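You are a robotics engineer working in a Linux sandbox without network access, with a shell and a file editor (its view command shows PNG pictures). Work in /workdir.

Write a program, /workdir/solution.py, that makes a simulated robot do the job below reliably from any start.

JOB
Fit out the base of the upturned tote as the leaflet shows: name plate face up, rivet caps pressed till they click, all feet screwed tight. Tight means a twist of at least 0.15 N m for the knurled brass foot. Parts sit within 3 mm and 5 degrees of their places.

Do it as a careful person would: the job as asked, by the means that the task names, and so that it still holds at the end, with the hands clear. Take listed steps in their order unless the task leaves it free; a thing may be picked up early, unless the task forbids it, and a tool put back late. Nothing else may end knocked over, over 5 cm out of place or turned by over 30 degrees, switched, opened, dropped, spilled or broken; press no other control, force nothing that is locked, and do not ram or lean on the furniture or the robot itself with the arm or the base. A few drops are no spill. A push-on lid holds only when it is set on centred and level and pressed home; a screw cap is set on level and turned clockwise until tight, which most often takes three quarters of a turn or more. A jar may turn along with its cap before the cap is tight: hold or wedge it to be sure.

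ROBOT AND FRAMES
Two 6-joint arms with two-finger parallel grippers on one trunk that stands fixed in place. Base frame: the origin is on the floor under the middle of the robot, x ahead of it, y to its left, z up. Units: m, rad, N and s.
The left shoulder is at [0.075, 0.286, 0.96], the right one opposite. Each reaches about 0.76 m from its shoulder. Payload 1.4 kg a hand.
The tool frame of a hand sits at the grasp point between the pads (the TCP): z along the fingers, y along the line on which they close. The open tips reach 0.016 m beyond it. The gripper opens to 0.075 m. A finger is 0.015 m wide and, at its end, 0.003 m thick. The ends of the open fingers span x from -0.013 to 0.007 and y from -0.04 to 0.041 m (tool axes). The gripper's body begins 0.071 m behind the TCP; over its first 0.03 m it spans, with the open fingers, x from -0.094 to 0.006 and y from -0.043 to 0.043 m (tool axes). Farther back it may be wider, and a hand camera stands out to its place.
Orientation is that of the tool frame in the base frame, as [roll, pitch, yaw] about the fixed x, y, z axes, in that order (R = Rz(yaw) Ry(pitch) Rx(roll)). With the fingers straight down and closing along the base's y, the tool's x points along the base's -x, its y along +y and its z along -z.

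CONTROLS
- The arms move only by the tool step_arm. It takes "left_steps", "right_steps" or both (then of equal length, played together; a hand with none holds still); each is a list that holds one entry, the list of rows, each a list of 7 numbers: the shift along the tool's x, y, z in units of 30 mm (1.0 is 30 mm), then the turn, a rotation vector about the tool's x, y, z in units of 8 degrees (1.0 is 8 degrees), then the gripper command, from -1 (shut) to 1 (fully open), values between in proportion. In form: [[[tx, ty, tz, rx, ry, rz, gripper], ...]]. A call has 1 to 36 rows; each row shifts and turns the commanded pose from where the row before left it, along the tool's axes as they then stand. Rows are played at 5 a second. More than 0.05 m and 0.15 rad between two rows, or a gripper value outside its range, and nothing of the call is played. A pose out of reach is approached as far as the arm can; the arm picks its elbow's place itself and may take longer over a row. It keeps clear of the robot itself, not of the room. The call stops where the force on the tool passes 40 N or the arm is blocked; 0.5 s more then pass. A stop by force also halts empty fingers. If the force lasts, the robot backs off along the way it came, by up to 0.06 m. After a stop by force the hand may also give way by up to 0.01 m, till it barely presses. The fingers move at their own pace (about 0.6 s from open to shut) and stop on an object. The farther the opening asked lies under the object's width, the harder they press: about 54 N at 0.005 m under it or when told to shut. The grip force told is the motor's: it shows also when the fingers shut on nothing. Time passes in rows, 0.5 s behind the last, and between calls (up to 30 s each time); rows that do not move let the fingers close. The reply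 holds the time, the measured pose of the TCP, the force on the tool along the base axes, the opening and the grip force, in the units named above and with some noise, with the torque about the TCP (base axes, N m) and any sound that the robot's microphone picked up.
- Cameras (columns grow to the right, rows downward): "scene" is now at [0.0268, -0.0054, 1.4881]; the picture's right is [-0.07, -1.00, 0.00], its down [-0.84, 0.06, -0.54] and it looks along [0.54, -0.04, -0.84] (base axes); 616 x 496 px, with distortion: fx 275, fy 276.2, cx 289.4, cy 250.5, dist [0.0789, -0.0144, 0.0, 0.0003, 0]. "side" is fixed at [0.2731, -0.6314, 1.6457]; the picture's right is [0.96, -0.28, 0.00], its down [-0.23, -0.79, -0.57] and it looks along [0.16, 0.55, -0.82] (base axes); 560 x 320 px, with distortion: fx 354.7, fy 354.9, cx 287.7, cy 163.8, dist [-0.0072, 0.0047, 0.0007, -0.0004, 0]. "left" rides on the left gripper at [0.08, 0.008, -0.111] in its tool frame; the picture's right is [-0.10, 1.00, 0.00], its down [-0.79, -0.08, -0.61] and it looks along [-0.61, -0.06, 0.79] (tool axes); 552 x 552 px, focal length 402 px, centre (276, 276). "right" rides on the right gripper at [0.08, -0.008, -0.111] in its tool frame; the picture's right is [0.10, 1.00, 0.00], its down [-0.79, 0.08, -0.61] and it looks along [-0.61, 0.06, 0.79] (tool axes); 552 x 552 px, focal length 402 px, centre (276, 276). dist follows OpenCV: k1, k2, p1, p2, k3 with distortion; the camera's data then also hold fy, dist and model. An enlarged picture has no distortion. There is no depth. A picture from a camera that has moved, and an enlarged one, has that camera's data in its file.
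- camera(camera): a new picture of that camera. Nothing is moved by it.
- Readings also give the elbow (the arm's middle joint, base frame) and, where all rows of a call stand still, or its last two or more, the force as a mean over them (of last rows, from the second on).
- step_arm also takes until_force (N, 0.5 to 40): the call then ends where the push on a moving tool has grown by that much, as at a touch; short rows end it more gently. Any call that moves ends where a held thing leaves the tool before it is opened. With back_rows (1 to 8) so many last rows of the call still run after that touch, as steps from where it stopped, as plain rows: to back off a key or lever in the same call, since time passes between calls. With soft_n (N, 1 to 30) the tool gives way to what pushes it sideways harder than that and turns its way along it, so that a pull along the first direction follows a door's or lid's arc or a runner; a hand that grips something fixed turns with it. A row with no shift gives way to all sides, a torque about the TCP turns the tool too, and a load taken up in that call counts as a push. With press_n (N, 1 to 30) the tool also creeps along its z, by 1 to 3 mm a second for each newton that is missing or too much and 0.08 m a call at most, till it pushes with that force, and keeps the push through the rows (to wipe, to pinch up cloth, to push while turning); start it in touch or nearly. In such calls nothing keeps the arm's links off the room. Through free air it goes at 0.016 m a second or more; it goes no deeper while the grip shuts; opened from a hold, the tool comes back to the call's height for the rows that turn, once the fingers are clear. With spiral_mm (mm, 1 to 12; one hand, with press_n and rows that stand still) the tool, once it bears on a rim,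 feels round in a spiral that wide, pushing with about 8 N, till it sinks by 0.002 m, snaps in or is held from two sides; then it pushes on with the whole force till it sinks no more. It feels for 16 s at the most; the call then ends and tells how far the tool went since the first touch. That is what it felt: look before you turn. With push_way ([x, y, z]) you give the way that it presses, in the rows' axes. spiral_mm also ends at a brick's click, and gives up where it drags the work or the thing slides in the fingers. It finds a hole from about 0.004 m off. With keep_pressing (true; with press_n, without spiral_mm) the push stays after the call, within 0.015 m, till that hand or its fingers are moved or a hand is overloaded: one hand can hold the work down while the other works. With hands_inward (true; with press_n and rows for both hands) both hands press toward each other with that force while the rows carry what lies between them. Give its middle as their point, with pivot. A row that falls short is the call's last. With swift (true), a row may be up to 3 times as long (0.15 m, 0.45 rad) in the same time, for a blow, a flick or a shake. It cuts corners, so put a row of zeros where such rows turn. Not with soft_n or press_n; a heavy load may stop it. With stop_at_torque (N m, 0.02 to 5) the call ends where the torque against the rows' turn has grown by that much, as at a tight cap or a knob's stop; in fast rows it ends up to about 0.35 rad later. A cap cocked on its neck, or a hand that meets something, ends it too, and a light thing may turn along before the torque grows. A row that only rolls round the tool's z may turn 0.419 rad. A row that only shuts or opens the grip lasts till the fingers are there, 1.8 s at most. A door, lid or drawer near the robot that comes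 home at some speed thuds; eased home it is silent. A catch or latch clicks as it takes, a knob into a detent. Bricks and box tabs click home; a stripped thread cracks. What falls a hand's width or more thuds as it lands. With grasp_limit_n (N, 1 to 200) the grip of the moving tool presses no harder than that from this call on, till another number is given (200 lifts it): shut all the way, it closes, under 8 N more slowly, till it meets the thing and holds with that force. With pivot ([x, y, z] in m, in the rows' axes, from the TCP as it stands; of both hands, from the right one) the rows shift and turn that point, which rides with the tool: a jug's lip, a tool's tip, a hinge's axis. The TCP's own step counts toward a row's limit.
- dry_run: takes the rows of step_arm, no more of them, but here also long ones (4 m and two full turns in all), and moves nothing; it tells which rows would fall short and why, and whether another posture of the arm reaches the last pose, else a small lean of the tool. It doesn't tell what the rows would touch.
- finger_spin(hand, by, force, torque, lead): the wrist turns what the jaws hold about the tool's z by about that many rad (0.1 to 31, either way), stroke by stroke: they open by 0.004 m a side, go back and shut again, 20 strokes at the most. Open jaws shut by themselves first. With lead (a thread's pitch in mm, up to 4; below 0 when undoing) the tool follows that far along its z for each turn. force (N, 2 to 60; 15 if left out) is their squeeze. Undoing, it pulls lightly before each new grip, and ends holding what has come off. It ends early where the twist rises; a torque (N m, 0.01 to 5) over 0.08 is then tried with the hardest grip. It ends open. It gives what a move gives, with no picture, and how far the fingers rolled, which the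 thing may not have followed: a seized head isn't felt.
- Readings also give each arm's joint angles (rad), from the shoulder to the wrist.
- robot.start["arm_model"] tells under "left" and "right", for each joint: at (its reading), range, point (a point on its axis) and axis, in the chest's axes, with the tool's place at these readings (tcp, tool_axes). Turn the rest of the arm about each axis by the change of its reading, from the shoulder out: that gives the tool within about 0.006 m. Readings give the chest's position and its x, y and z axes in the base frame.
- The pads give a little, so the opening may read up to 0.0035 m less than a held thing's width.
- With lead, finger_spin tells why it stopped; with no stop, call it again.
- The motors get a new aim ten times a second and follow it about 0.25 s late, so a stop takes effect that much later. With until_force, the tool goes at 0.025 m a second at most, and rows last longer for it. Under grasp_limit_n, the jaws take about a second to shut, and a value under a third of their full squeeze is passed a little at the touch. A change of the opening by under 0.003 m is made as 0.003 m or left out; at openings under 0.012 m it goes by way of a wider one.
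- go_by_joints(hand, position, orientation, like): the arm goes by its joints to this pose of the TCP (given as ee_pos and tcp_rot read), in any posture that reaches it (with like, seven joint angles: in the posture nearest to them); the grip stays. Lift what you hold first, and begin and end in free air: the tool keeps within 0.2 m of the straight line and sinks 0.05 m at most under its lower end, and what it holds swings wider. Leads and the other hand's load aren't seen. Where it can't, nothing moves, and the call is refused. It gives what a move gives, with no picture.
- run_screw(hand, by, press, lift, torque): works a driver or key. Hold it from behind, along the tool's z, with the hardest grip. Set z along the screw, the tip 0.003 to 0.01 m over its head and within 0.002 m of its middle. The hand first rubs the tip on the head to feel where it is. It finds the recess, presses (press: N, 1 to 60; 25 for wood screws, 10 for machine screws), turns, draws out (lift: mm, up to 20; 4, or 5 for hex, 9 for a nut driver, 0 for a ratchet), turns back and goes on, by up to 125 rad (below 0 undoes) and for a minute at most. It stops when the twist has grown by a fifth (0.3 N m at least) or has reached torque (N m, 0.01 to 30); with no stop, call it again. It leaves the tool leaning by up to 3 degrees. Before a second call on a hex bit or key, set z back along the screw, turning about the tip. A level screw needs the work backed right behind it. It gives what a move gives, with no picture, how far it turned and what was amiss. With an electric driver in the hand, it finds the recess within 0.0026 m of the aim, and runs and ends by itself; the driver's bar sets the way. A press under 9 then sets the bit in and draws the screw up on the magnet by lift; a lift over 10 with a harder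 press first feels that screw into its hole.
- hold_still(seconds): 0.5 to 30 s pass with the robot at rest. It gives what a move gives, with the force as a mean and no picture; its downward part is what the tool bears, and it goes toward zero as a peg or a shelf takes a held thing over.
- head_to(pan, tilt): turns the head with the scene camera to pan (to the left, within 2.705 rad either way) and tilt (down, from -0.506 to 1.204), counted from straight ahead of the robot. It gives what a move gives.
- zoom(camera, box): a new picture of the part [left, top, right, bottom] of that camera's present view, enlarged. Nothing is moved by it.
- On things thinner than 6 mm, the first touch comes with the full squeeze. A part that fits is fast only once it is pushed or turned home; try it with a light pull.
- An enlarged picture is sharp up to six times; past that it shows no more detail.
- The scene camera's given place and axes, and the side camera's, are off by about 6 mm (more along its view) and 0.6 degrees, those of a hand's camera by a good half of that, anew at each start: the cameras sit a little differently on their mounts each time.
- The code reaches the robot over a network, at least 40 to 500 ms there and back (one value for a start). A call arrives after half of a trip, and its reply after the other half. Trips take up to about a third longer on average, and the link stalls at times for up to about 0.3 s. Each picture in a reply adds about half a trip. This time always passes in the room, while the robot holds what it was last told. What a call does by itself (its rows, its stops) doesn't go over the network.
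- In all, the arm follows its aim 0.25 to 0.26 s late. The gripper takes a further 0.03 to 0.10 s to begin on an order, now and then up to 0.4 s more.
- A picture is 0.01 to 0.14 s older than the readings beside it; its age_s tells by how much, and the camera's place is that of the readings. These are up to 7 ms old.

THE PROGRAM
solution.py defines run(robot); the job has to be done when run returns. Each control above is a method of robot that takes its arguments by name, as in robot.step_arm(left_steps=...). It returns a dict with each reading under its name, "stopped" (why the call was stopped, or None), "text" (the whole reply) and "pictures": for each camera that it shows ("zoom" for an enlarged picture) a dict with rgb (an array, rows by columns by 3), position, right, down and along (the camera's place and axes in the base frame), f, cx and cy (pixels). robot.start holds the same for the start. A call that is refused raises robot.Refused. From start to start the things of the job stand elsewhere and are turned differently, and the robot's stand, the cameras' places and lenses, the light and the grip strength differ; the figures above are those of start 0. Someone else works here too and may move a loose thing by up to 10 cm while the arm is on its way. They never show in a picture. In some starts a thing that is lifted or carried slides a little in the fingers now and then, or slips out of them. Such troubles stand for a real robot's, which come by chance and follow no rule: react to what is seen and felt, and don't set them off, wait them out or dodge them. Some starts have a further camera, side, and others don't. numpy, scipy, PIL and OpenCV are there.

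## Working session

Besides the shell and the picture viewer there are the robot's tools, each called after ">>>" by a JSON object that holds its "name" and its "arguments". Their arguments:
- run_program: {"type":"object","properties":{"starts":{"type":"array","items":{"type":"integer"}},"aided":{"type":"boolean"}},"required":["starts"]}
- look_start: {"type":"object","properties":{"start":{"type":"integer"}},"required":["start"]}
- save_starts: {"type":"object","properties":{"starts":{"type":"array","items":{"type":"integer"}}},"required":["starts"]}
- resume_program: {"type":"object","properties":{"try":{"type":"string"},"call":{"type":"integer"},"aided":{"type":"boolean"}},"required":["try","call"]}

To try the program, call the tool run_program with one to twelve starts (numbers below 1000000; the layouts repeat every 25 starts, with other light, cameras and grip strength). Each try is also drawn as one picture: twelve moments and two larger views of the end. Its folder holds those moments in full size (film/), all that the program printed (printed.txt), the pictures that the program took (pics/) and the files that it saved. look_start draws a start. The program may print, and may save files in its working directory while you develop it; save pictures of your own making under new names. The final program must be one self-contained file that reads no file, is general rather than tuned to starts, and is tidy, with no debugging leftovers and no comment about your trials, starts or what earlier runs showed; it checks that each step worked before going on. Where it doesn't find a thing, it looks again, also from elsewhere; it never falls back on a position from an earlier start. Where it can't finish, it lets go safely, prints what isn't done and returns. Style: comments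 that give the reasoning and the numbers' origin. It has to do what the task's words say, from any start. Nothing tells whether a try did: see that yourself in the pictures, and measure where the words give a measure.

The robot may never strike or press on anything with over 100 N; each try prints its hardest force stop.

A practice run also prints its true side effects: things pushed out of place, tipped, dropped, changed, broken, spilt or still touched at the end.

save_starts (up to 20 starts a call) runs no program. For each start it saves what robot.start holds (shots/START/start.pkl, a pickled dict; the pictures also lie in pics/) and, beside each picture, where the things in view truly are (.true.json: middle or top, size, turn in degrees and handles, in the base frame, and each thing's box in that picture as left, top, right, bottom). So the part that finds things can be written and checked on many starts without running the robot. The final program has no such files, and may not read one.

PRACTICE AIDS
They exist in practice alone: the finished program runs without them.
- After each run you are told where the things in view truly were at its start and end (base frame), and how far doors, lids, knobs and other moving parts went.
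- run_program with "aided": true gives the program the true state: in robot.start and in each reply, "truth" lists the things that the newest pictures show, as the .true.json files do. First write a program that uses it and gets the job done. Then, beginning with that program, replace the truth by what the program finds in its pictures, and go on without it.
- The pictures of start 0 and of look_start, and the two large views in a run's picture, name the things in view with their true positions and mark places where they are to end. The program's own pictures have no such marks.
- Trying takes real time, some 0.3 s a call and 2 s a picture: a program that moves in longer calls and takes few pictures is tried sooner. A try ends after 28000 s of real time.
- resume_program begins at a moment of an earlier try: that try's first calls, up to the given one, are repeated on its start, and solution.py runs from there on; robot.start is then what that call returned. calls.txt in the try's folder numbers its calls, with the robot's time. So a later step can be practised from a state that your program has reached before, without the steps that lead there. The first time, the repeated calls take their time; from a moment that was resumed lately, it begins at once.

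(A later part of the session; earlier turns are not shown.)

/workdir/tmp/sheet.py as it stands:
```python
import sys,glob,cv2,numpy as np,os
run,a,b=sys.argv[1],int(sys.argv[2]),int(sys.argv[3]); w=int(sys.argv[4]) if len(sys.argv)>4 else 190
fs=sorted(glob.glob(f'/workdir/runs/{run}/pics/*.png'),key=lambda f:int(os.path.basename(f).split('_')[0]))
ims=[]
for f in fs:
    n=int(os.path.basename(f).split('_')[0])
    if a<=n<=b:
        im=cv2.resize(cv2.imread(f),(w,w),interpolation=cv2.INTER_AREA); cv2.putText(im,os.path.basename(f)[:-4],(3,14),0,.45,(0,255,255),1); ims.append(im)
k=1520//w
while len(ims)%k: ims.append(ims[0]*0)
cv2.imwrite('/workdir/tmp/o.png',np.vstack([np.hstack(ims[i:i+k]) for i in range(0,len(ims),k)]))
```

```bash
cd /workdir && cat src/i_hands.py
```

```text
# ---------------------------------------------------------------------------------------------------------------
# Moving and looking with one arm at a time
# ---------------------------------------------------------------------------------------------------------------
# Drawn back beside the trunk, out of the other arm's way and out of the scene camera's view of the bench.
PARKED = vec(-0.6, -0.25, 1.93, 1.46, 1.57, -0.6)
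FINGERTIPS = [vec(0, 0, TIP_Z)]
STILL = np.eye(4)


class Hands(Rig):
    def __init__(self, robot):
        super().__init__(robot)
        self.bench = Bench()
        self.working = self.arms["left"]
        self.aim = None                 # the arm and tool pose last reached for
        self.held = None                # the part in the working hand, with its pose in the tool's frame when gripped
        self.H = None                   # its pose there when last seen
        self.taken_from = None          # and where it lay before
        self.last_eye = None            # the arm and camera pose from which the tote was last seen

    def obstacles(self, arm, without=None, tote=True):
        other = next(a for a in self.arms.values() if a is not arm)
        balls = arm_hull(other, PARKED, JAW_OPEN)[:-4]
        low, high = (balls[:, :3] - balls[:, 3:]).min(0), (balls[:, :3] + balls[:, 3:]).max(0)
        return self.bench.boxes(without, tote) + [box(frame(p=(low + high) / 2), (high - low) / 2, low[2], high[2])]

    @staticmethod
    def angles(arm, P, seed):
        q = arm.solve(P, seed, margin=-0.12)
        if q is None:
            raise Trouble("a pose is out of reach")
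        return q

    def go(self, arm, path):
        """Takes the tool through true poses, the first of which is where it is."""
        self.ease_off(arm)
        angles = [arm.q]
        for P in path:
            angles.append(self.angles(arm, P, angles[-1]))
        stopped = self.follow(arm, angles[1:])
        if stopped:
            raise Trouble(f"a move was stopped: {stopped}")

    def rise(self, arm, height=HOVER, step=0.01):
        self.go(arm, line(arm.tool, shifted(arm.tool, height * UP), step))

    def travel(self, arm, q):
        for other in self.arms.values():
            if other is not arm and q is not PARKED:
                self.park(other)
        self.working = arm
        load = [balls_round(self.held.kind, self.H)] if self.held else []
        path = plan_route(arm, q, self.obstacles(arm), arm.width, load)
        if path is None:
            raise Trouble("there is no free way")
        arm.stray = np.zeros(3)
        stopped = self.follow(arm, path)
        if stopped:
            raise Trouble(f"the way was cut short: {stopped}")

    def park(self, arm):
        if np.abs(arm.q - PARKED).max() > 0.2:
            self.travel(arm, PARKED)

    def reach_for(self, arm, P):
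        self.aim = arm, P
        q = arm.solve(P, margin=0.02)
        if q is None:
            raise Trouble("a pose is out of reach")
        self.travel(arm, q)
        self.settle(arm, P, 0.003, 0.004)

    def settle(self, arm, P, level=0.001, height=0.0015, points=FINGERTIPS):
        """Adds what is missing to the command until the points (tool's frame) lie as they do at P, within tolerances for
        sideways and for height. Moves scatter, so the later rounds do not chase all that is missing. A hand that has
        fallen 12 mm behind, more than friction explains, is held up by something; adding more would push that away."""
        behind = np.zeros(3)
        for share in (1.0, 1.0, 0.7, 0.6, 0.6):
            now = arm.tool
            miss, turn = apply(P, points) - apply(now, points), rotvec(P[:3, :3] @ now[:3, :3].T)
            if np.linalg.norm(miss[:, :2], axis=1).max() < level and abs(miss[:, 2].mean()) < height and norm(turn) < 0.02:
                return
            if behind @ unit(miss.mean(0)) > 0.012:
                self.go(arm, line(now, shifted(now, -behind), 0.01))
                raise Trouble("the hand is held up")
            goal = frame(rot(share * turn) @ now[:3, :3], now[:3, 3] + share * (P - now)[:3, 3])
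            self.go(arm, line(now, goal, 0.01))
            behind += (goal - arm.tool)[:3, 3]

    def jaws(self, arm, width, **options):
        self.play(arm, [STILL] * 3, [width] * 2, **options)

    def bear(self, arm, steps, point=(0, 0, 0), pull=(0, 0, 0), **options):
        """Plays steps (tool pose, downward force at a point of the tool). The soft joints would turn a plain push
        downward into a slide sideways, so each joint is told just what it will give under that force."""
        path = [arm.q if arm.command is None else arm.command]
        for P, force in steps:
            q = self.angles(arm, P, arm.q)
            path.append(q + arm.give(q, apply(P, point), pull - force * UP))
        arm.command = path[-1]
        return self.follow(arm, path, 0.015, 0.1, **options)

    def ease_off(self, arm):
        if arm.command is not None:
            self.follow(arm, [arm.command, arm.q], 0.015, 0.1)
            arm.command = None

    def look(self, camera, box=None):
        view = super().look(camera, box)
        view.board = self.bench.board
        return view

    def look_at(self, arm, kind, T, margin):
        """A picture from the hand, enlarged round a part if that is small and wholly in view."""
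        camera = arm.tool @ arm.camera_in_tool
        X = apply(inv(camera) @ T, (0, 0, kind.height / 2))
        focal, size = arm.lens
        uv, half = X[:2] / X[2] * focal + size / 2, max(size / 12, (kind.half[0] + margin) * focal / X[2])
        if not kind.round or np.abs(uv - size / 2).max() > size / 2 or half > size / 3:
            return self.look(arm.hand)
        uv = np.clip(uv, half, size - half)
        return self.look(arm.hand, [*(uv - half), *(uv + half)])

    def identify(self, arm, kind, middle, known=False):
        """(evidence, Thing) for a part whose middle is expected at a pose. One that lies well off may be cut by the edge
        of the picture, so it gets another."""
        results = []
        for _ in range(2):
            view = self.look_at(arm, kind, middle @ frame(p=-kind.height / 2 * UP), 0.018)
            if known and kind.round and not results:
                self.find_stray(arm, view, Thing(kind, middle @ frame(p=-kind.height / 2 * UP), 0.007, 0.007, 0.006))
            results.append(self.bench.recognise(kind, view, middle, known))
            off = apply(results[-1][1].T, kind.height / 2 * UP) - middle[:3, 3]
            if not kind.round or norm(off) < 0.008 or results[-1][0] < -0.2:
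                break
            middle = shifted(middle, off)
        return max(results, key=lambda result: result[0])

    def find_stray(self, arm, view, part):
        """Stretched far out, where its view is flat, an arm may be 1 cm off. A part whose place is known shows how far."""
        expected = part.T[:3, 3]
        if unit(view.T[:3, 3] - expected)[2] < 0.6 and part.refine(view, 0.014, 0.7) and norm(part.T[:3, 3] - expected) < 0.016:
            self.note("stray", arm.hand, part.T[:3, 3] - expected)
            arm.stray = expected - part.T[:3, 3]
            view.T = self.calibration.camera(view)

    @staticmethod
    def gripping(arm, kind):
        return -0.0045 < arm.width - 2 * kind.half[1] < 0.004

    def see_held(self, arm, view=None):
        """Measures how the part lies in the hand. Each picture is weighed against how it was gripped, not against the
        pictures before, which all err alike. If it is not there, it has slid or swung round the pads."""
        part, kind = self.held, self.held.kind
        if not self.gripping(arm, kind):
            raise Trouble(f"the {kind.name} is not in the hand")
        view = view if view and not kind.round else self.look_at(arm, kind, arm.tool @ self.H, 0.010)
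        tool = view.T @ inv(arm.camera_in_tool)
        T, covariance, share = fit_outline(kind, view, tool @ part.T, part.covariance, 0.002)
        if share < 0.8:
            loose = Thing(kind, part.T, 0.003, 0.003, 0.05, 0.05)
            pads = frame(p=(0, 0, TIP_Z - 0.002))
            fits = [fit_outline(kind, view, tool @ pads @ frame(rot([0, swing, 0])) @ inv(pads) @ self.H, loose.covariance, 0.006)
                    for swing in (0, 0.1, -0.1, 0.2, -0.2, 0.35, -0.35)]
            best = max(fits, key=lambda fit: fit[2])
            if best[2] > share + 0.1:
                T, covariance, share = best
                part.T, part.covariance = inv(tool) @ T, covariance
                part.loosen(0.0005, 0.0005, 0.02, 0.02)
        if share < 0.5:
            raise Trouble(f"the {kind.name} cannot be made out in the hand")
        self.H = inv(tool) @ T
        self.note("held", round(share, 2), self.H[:3, 3], round(np.degrees(lean_in_hand(self.H)), 1))

    def fit_tote(self, view, tote, reach):
        """Takes in a picture of the tote: its seam, then each pin or fitted part. Returns how many of these it found."""
        seam = SEAM.fit(view, inv(view.T) @ tote.T)
        change = seam and unnudge(inv(tote.T) @ view.T @ seam[0])
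        sides = seam[2] if seam and norm(change[:3]) < 0.016 else 0      # any farther, it is the second seam
        if sides:
            into_camera = adjoint(seam[0])
            information = into_camera.T @ seam[1] @ into_camera
            tote.covariance = np.linalg.inv(np.linalg.inv(tote.covariance) + information)
            tote.T = tote.T @ nudge(tote.covariance @ information @ change)
        marks = sorted(self.bench.landmarks(), key=lambda mark: norm((tote.T @ mark[1])[:3, 3] - view.T[:3, 3]))
        return sides + sum(tote.refine(view, 0.002 if sides > 1 else reach, 0.75, mark) for mark in marks)

    def see_tote(self, arm):
        """Measures the tote as the arm finds it from where it stands now. What was seen from close by before still counts;
        what is left of the arm's error grows with the way since. Stretched far out, the arm may be 7 mm off in height,
        which in its flat view looks like 2 cm of distance; so a first look tries three heights."""
        view, tote = self.look(arm.hand), self.bench.tote
        way = 1.0 if not self.last_eye or self.last_eye[0] is not arm else norm(view.T[:3, 3] - self.last_eye[1][:3, 3])
        self.last_eye, bare = (arm, view.T), view.hidden.copy()
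        if self.held:
            corners = view.project(apply(arm.tool @ self.H, self.held.kind.corners))
            cv2.fillConvexPoly(view.hidden, cv2.convexHull(corners.round().astype(np.int32)), 1)
        if way > 0.05:
            guesses = [Thing(None, flat(*tote.T[:2, 3], TOTE_Z + up, heading(tote.T)), 0.002, 0.0012, 0.004, 0.012)
                       for up in (0.0, 0.005, -0.005)]
            found = [self.fit_tote(view, guess, 0.004) for guess in guesses]
            self.note("first", arm.hand, np.array(found) / 1000, np.array([(guess.T - tote.T)[:3, 3] for guess in guesses]))
            best = int(np.argmax(found + vec(1.5, 0, 0)))       # one find more may be chance
            if not found[best]:
                raise Trouble("the tote is not where it was")
            self.bench.tote = guesses[best]
        else:
            tote.loosen(0.0004 + 0.015 * way, 0.0003 + 0.01 * way, 0.002, 0.002)
            self.fit_tote(view, tote, 0.002)
        view.hidden = bare
        return view
```

```bash
cd /workdir && cat src/g_parts.py | sed -n 1,210p; ls runs/055_start19/pics | grep -c png; ls runs/055_start19/pics | grep png | grep -E "scene" | tr '\n' ' '
```

```text
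# ---------------------------------------------------------------------------------------------------------------
# The parts, and fitting their outlines to pictures
# ---------------------------------------------------------------------------------------------------------------
def ring(radius, z, x=0.0, y=0.0, n=32):
    angles = np.arange(n) * 2 * np.pi / n
    return np.c_[x + radius * np.cos(angles), y + radius * np.sin(angles), np.full(n, z)]


class Kind:
    """A kind of part. Its frame lies in the middle of its underside, with x along its length."""

    def __init__(self, name, corners, rims, colour, spread, holes=(), face=None):
        self.name = name
        self.corners = np.vstack(corners)       # their convex hull is the part's shape
        self.shown = np.vstack(face or corners)     # and this is what stands out of it in a picture
        self.half, self.height = self.corners[:, :2].max(0), self.corners[:, 2].max()
        self.band = self.corners[self.corners[:, 1] > self.half[1] - 1e-6, 2].max()    # height of its straight side
        self.rims = rims                        # circles (radius, z, x) that show while their face is toward the camera
        self.colour, self.spread = vec(*colour), vec(*spread)   # of (blue, yellow)
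        self.holes = [vec(x, 0, 0) for x in holes]
        self.round = not holes

    def likeness(self, blue, yellow):
        d = (np.stack([blue, yellow], -1) - self.colour) / self.spread
        return 1 / (1 + (d ** 2).sum(-1) ** 2)


def slab(length, width, corner, *heights):
    return [ring(corner, z, sx * (length / 2 - corner), sy * (width / 2 - corner), 16)
            for sx in (-1, 1) for sy in (-1, 1) for z in heights]


def turned(*profile):
    return [ring(radius, z, n=48) for radius, z in profile]


FOOT = Kind("foot", turned((0.011, 0), (0.011, 0.0097), (0.0092, 0.013), (0.0054, 0.0157)), [(0.0037, 0, 0), (0.0105, 0, 0)],
            (-1.0, 0.19), (0.75, 0.14))
CAP = Kind("cap", turned((0.0065, 0), (0.007, 0.0006), (0.007, 0.0077), (0.005, 0.010)),
           [(0.005, 0.010, 0), (0.0033, 0, 0), (0.0065, 0, 0)], (0.0, 0.0), (0.2, 0.07))
STUD = Kind("stud", turned((0.003, 0), (0.003, 0.0112), (0.002, 0.0128)), [(0.002, 0.0128, 0)], (0, 0), (1, 1))
POST = Kind("post", turned((0.0025, 0), (0.0025, 0.0074), (0.0016, 0.0091)), [(0.0016, 0.0091, 0)], (0, 0), (1, 1))
# The plate's polished sides mirror what it lies over, so only its face can be told from that.
PLATE = Kind("plate", slab(0.082, 0.024, 0.005, 0, 0.003), [(0.0033, 0.003, x) for x in (0.031, -0.031)],
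             (-0.9, 0.17), (0.55, 0.11), (0.031, -0.031), slab(0.082, 0.024, 0.005, 0.0025))
RUNNER = Kind("runner", slab(0.204, 0.026, 0.008, 0, 0.005), [(0.0037, z, x) for x in (0.086, -0.086) for z in (0, 0.005)],
              (-0.42, -0.11), (0.3, 0.07), (0.086, -0.086))


def finger_mask(view, M, width):
    """The pixels that the fingers and their rail hide. M: the tool in the camera."""
    mask = np.zeros(view.light.shape, np.uint8)
    balls = hand_hull(round(width, 3))
    solid = balls[(balls[:, 3] == 0) & (balls[:, 2] > -0.06), :3]
    for block in (solid[(solid[:, 1] > 0) & (solid[:, 2] > -0.05)], solid[(solid[:, 1] < 0) & (solid[:, 2] > -0.05)],
                  solid[solid[:, 2] < -0.05]):
        cv2.fillConvexPoly(mask, cv2.convexHull(view.pixels(apply(M, block)).round().astype(np.int32)), 1)
    return cv2.dilate(mask, np.ones((int(view.f / 130) * 2 + 1,) * 2))


def outline(kind, view, C):
    """Points (part's frame) on the part's outline and round its holes, and the way out of the part in the picture."""
    loops = [kind.shown[cv2.convexHull(view.pixels(apply(C, kind.shown)).astype(np.float32), returnPoints=False)[:, 0]]]
    eye = inv(C)[:3, 3]
    loops += [ring(radius, z, x, n=48) for radius, z, x in kind.rims if unit(eye - (x, 0, z))[2] * (1 if z else -1) > 0.1]
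    points, normals, rims = [], [], []
    for i, loop in enumerate(loops):
        loop = np.vstack([loop, loop[:1]])
        uv = view.pixels(apply(C, loop))
        steps = np.diff(uv, axis=0)
        length = np.r_[0, np.cumsum(np.linalg.norm(steps, axis=1) + 1e-9)]
        at = (np.arange(n := (24 if i else 48) if kind.round else (12 if i else 120)) + 0.5) / n * length[-1]
        k = np.searchsorted(length, at) - 1
        t = ((at - length[k]) / np.diff(length)[k])[:, None]
        depth = apply(C, loop)[:, 2:]
        t = t * depth[k] / (t * depth[k] + (1 - t) * depth[k + 1])      # even in the picture, not on the part
        across = steps[k, ::-1] * (1, -1) / np.diff(length)[k, None]
        outward = np.sign(((uv[k] - uv.mean(0)) * across).sum(1, keepdims=True)) * (-1 if i else 1)
        points.append(loop[k] * (1 - t) + loop[k + 1] * t)
        normals.append(across * outward)
        rims.append(np.full(n, i > 0))
    return np.vstack(points), np.vstack(normals), np.concatenate(rims)


def edge_profiles(kind, view, uv, normals, rims, offsets):
    """How much each place along each normal looks like the part's edge; NaN where it is hidden."""
    grid = uv[:, None] + offsets[None, :, None] * normals[:, None]
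    blur = max(1.0, view.f / 800)
    at = {d: [view.sample(image, grid + d * blur * normals[:, None]) for image in (view.blue, view.yellow, view.light)]
          for d in (-2, -0.7, 0.7, 2)}
    change = np.sqrt(sum((w * (a - b)) ** 2 for w, a, b in zip((1, 3, 1 if kind.round else 0.4), at[-0.7], at[0.7])))
    if not kind.round:                  # the round parts mirror their surroundings, so any sharp edge may be theirs
        leaving = kind.likeness(*at[-2][:2]) - kind.likeness(*at[2][:2])
        change *= np.clip(np.where(rims[:, None], np.maximum(leaving, 2 * (at[-2][2] - at[2][2])), leaving), 0, 1)
    return change + view.sample(np.where(view.hidden, np.nan, 0).astype(np.float32), grid)


def fit_outline(kind, view, T, covariance, reach):
    """Fits a part near the pose T, searching reach (m) to each side of its outline. Returns the pose, its covariance
    and the share of the visible outline that was found where it should be.

    A seventh unknown lets all edges lie up to 0.04 mm too far out or in, so that size is not trusted blindly for depth.
    """
    C0 = inv(view.T) @ T
    root = np.diag(np.full(7, 0.00004))
    root[:6, :6] = np.linalg.cholesky(covariance + 1e-14 * np.eye(6))
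    u = np.zeros(7)
    for stage, window in enumerate((reach, 0.0015, 0.0008, 0.0005)):
        C = C0 @ nudge(root @ u)
        points, normals, rims = outline(kind, view, C)
        uv, scale = view.pixels(apply(C, points)), view.f / max(C[2, 3], 0.05)
        window = max(window * scale, 2.0)
        offsets = np.linspace(-1.5, 1.5, 61) * window
        profiles = edge_profiles(kind, view, uv, normals, rims, offsets)
        shown = np.isfinite(profiles[:, 27:34]).all(1) & ~view.behind_board(apply(C, points))
        profiles, expected = np.nan_to_num(profiles), np.zeros(len(uv))
        if stage == 0:                  # first the shift in the picture that suits the whole outline best
            shifts = np.array(list(itertools.product(np.linspace(-window, window, 31), repeat=2)))
            index = np.round(shifts @ normals.T / window * 20 + 30).astype(int)
            soft = np.sqrt(cv2.GaussianBlur(profiles, (7, 1), 0))
            expected = normals @ shifts[soft[np.arange(len(uv)), index].sum(1).argmax()]
            window = max(0.4 * window, 2.0)
        weighted = profiles * np.exp(-0.5 * ((offsets - expected[:, None]) / window) ** 2)
        near_peak = np.abs(offsets - offsets[weighted.argmax(1), None])
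        crest = np.where(near_peak < max(1.5, view.f / 600, 1.1 * (offsets[1] - offsets[0])), profiles, 0) ** 2
        found = (weighted.max(1) > 0.02) & shown
        if found.sum() < 10:
            return T, covariance, 0.0
        edges = uv + normals * (crest @ offsets / (crest.sum(1) + 1e-12))[:, None]

        def misses(u):
            return ((view.pixels(apply(C0 @ nudge(root @ u), points)) - edges) * normals).sum(1) + root[6] @ u * scale

        J = np.array([misses(u + 0.01 * d) - misses(u) for d in np.eye(7)]).T / 0.01
        for _ in range(6):              # Gauss-Newton with Cauchy weights; four neighbouring points count as one
            miss = misses(u)
            noise = max(0.0001 * scale, 0.3, np.median(np.abs(miss[found])))
            weights = found / (noise ** 2 + miss ** 2) / 4
            information = J.T @ (J * weights[:, None]) + np.eye(7)
            u = u - np.linalg.solve(information, J.T @ (weights * miss) + u)
    tolerance = max(0.0004 * scale, 0.7) * (1 if kind.round else 1.8)       # a slab's chamfer shows light or dark
    share = (found & (np.abs(misses(u)) < tolerance)).sum() / max(shown.sum(), len(uv) / 3)
    return T @ nudge(root @ u), (root @ np.linalg.inv(information) @ root.T)[:6, :6], float(share)


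def evidence(kind, view, T):
    """How well a picture bears out the pose T: +1 for an outline that is sharp all round and -1 for none, and half as much
    for each rim inside it. The rims tell apart postures that have the same outline. Shadows and sheen are not sharp."""
    C = inv(view.T) @ T
    points, normals, rims = outline(kind, view, C)
    uv, step = view.pixels(apply(C, points)), max(0.7, 0.0003 * view.f / max(C[2, 3], 0.05))
    profiles = edge_profiles(kind, view, uv, normals, rims, step * np.arange(-4, 4.1, 0.5))
    sharp = profiles[:, 6:11].max(1) - 1.3 * np.maximum(profiles[:, :4].mean(1), profiles[:, -4:].mean(1))
    inside = ((uv[~rims] - uv[:, None]) * normals[~rims]).sum(2).min(1) > 3 * step
    bore = rims & (np.linalg.norm(points[:, :2], axis=1) < 0.004)       # it has two edges, so any strong one counts
    votes = np.clip(np.where(bore, profiles.max(1) / 0.16, sharp / np.where(rims, 0.04, 0.03)), 0, 2) - 1
    free = ~view.behind_board(apply(C, points))
    return float(np.nansum(votes[free & (inside | ~rims)]) / max((free & ~rims).sum(), 0.7 * (~rims).sum()))


def tinge(kind, view, points):
    """The share of the points that show in a part's colour; NaN if none of them shows at all."""
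    uv = view.project(points)[None]
    shown = view.sample(view.hidden.astype(np.float32), uv) == 0
    return kind.likeness(view.sample(view.blue, uv), view.sample(view.yellow, uv))[shown].mean() if shown.any() else np.nan


def present(kind, view, T):
    """Whether a part whose outline fits at T is really there. A round outline also fits the shadow round a bare pin; but
    then the evidence is below zero and at most a third of the inside has the part's colour, against two thirds or more."""
    return not kind.round or evidence(kind, view, T) + 2 * tinge(kind, view, apply(T, ring(0.72 * kind.half[0], kind.band))) > 0.6


class Thing:
    """A part, or the tote: its pose T, and the covariance of a small motion in its own axes."""

    def __init__(self, kind, T, *doubt):
        self.kind, self.T, self.covariance = kind, T, np.zeros((6, 6))
        self.loosen(*doubt)

    def loosen(self, shift=0.0, height=0.0, tilt=0.0, spin=0.0):
        """Adds doubt: level shift, height, tilt, and spin about the vertical."""
        R = np.kron(np.eye(2), self.T[:3, :3])
        self.covariance = self.covariance + R.T @ np.diag(vec(shift, shift, height, tilt, tilt, spin) ** 2 + 1e-12) @ R

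    def refine(self, view, reach, least=0.6, feature=None):
        """Takes in a picture of the thing, or of a feature (kind, pose) on it, if enough of the outline fits."""
        kind, at = feature or (self.kind, np.eye(4))
        into, back = adjoint(inv(at)), adjoint(at)
        T, covariance, share = fit_outline(kind, view, self.T @ at, into @ self.covariance @ into.T, reach)
        if share >= least:
            self.T, self.covariance = T @ inv(at), back @ covariance @ back.T
        return share >= least

    @property
    def tilt(self):
        return float(np.arccos(np.clip(self.T[2, 2], -1, 1)))

    @property
    def middle(self):
        return apply(self.T, (0, 0, self.kind.band / 2))
501
000_scene.png 006_scene.png 082_scene.png 1067_scene.png 1077_scene.png 1137_scene.png 1147_scene.png 1263_scene.png 1273_scene.png 132_scene.png 142_scene.png 1486_scene.png 1496_scene.png 364_scene.png 374_scene.png 461_scene.png 471_scene.png 542_scene.png 552_scene.png 607_scene.png 617_scene.png 684_scene.png 694_scene.png 747_scene.png 757_scene.png 840_scene.png 850_scene.png 
```

```bash
cd /workdir && python3 tmp/sheet.py 055_start19 255 440 190
```

```text
(no output)
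```

View /workdir/tmp/o.png

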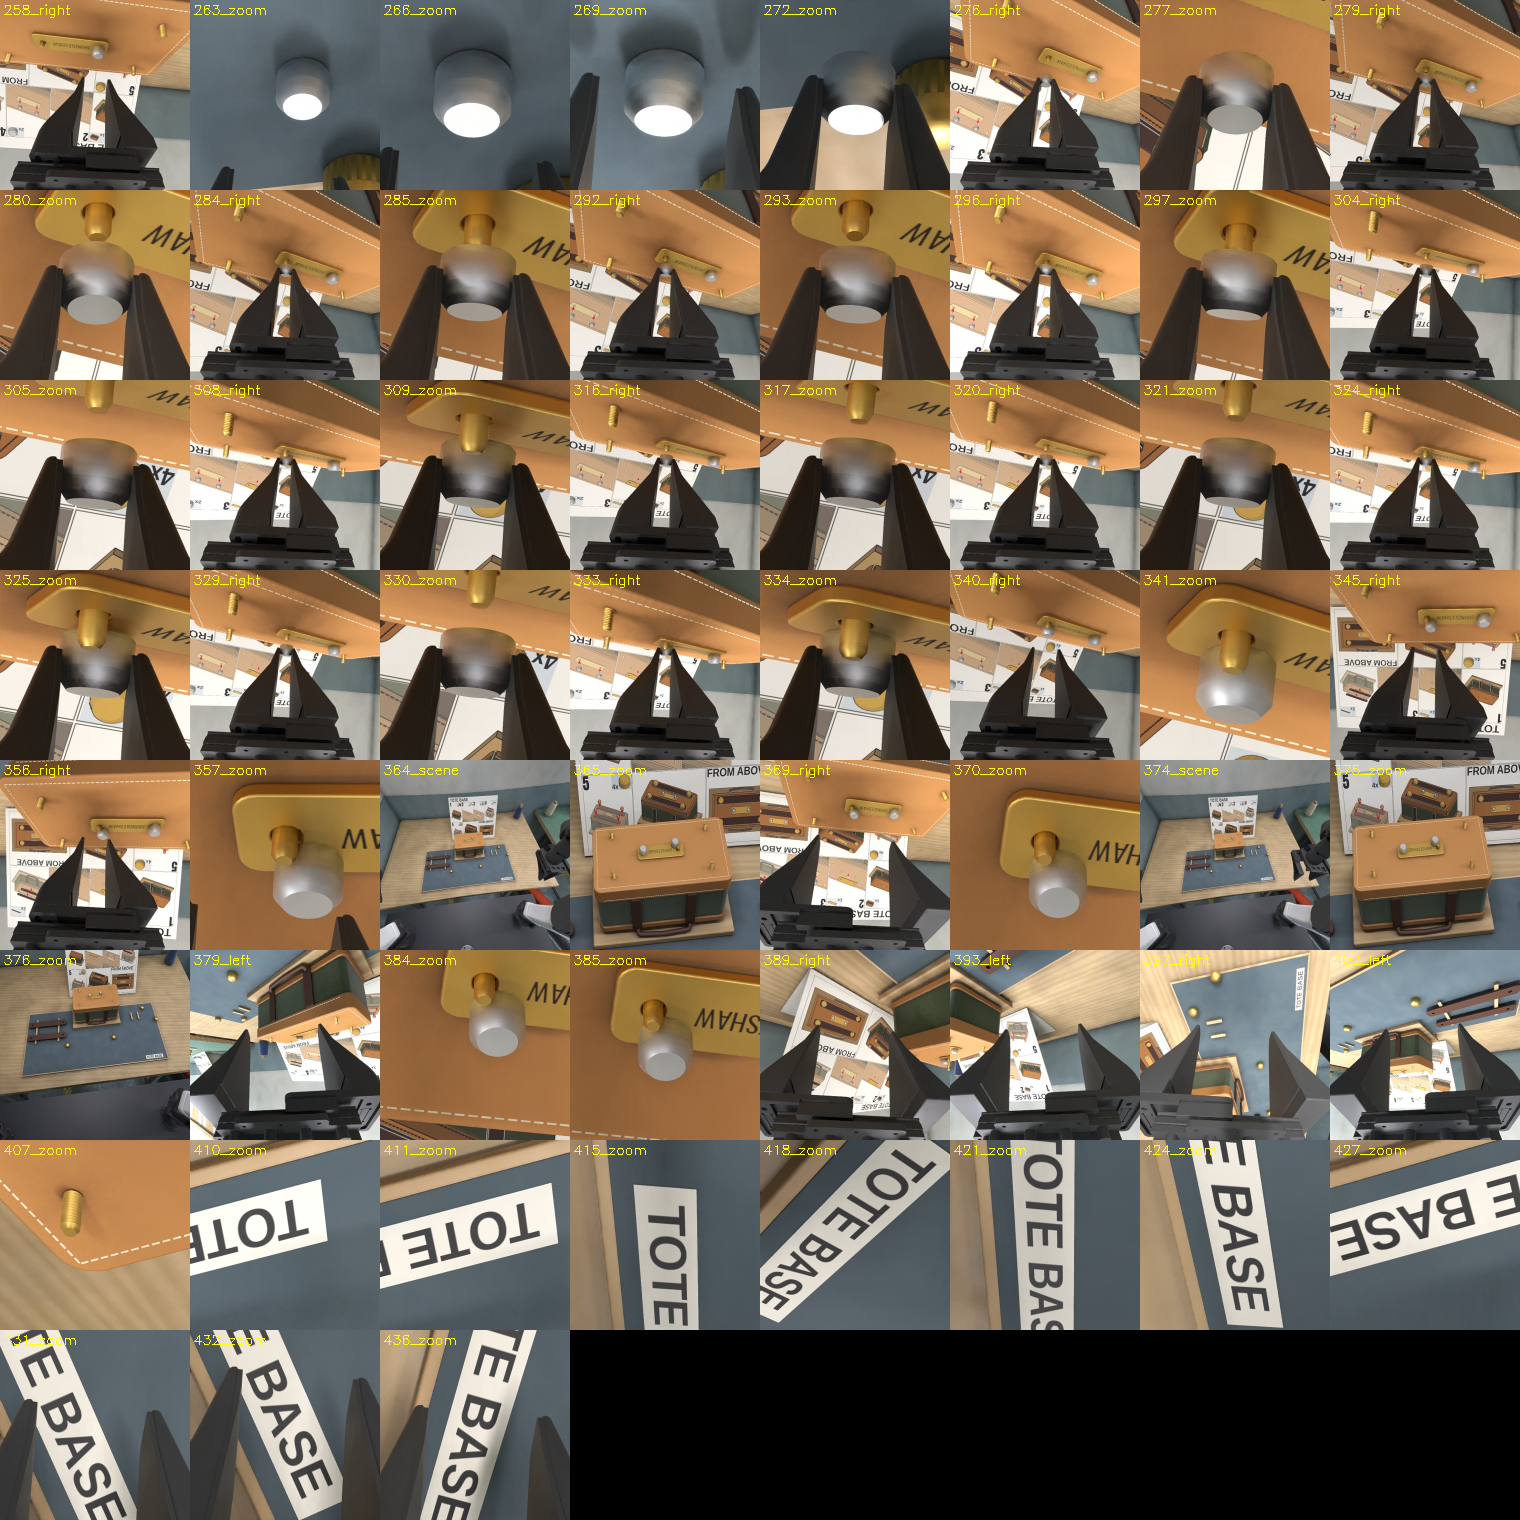

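```bash
cd /workdir; ls runs/055_start18/pics | grep png | grep -E "scene" | sort -n | tr '\n' ' '; python3 - <<'E'
import glob,os,cv2,numpy as np
fs=sorted(glob.glob('/workdir/runs/055_start18/pics/*.png'),key=lambda f:int(os.path.basename(f).split('_')[0]))
ims=[]
for i,f in enumerate(fs):
    if 'scene' in f and int(os.path.basename(f).split('_')[0])>0:
        im=cv2.imread(f)[130:340,130:430]; im=cv2.resize(im,None,fx=1.0,fy=1.0); cv2.putText(im,os.path.basename(f)[:-4],(3,14),0,.45,(0,255,255),1); ims.append(im)
k=5
while len(ims)%k: ims.append(ims[0]*0)
cv2.imwrite('/workdir/tmp/o.png',np.vstack([np.hstack(ims[i:i+k]) for i in range(0,len(ims),k)]))
E
```

```text
000_scene.png 005_scene.png 081_scene.png 490_scene.png 1147_scene.png 1155_scene.png 1164_scene.png 1172_scene.png 1182_scene.png 1190_scene.png 1200_scene.png 1208_scene.png 1217_scene.png 1225_scene.png 1235_scene.png 1245_scene.png 1286_scene.png 1297_scene.png 1305_scene.png 1314_scene.png 1322_scene.png 1331_scene.png 1339_scene.png 1382_scene.png 1453_scene.png 1493_scene.png 1529_scene.png 1567_scene.png 1613_scene.png 1650_scene.png 1686_scene.png 1723_scene.png 1734_scene.png 1742_scene.png 1785_scene.png 1821_scene.png 1861_scene.png 1896_scene.png 1932_scene.png 1972_scene.png 2010_scene.png 2033_scene.png 
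```

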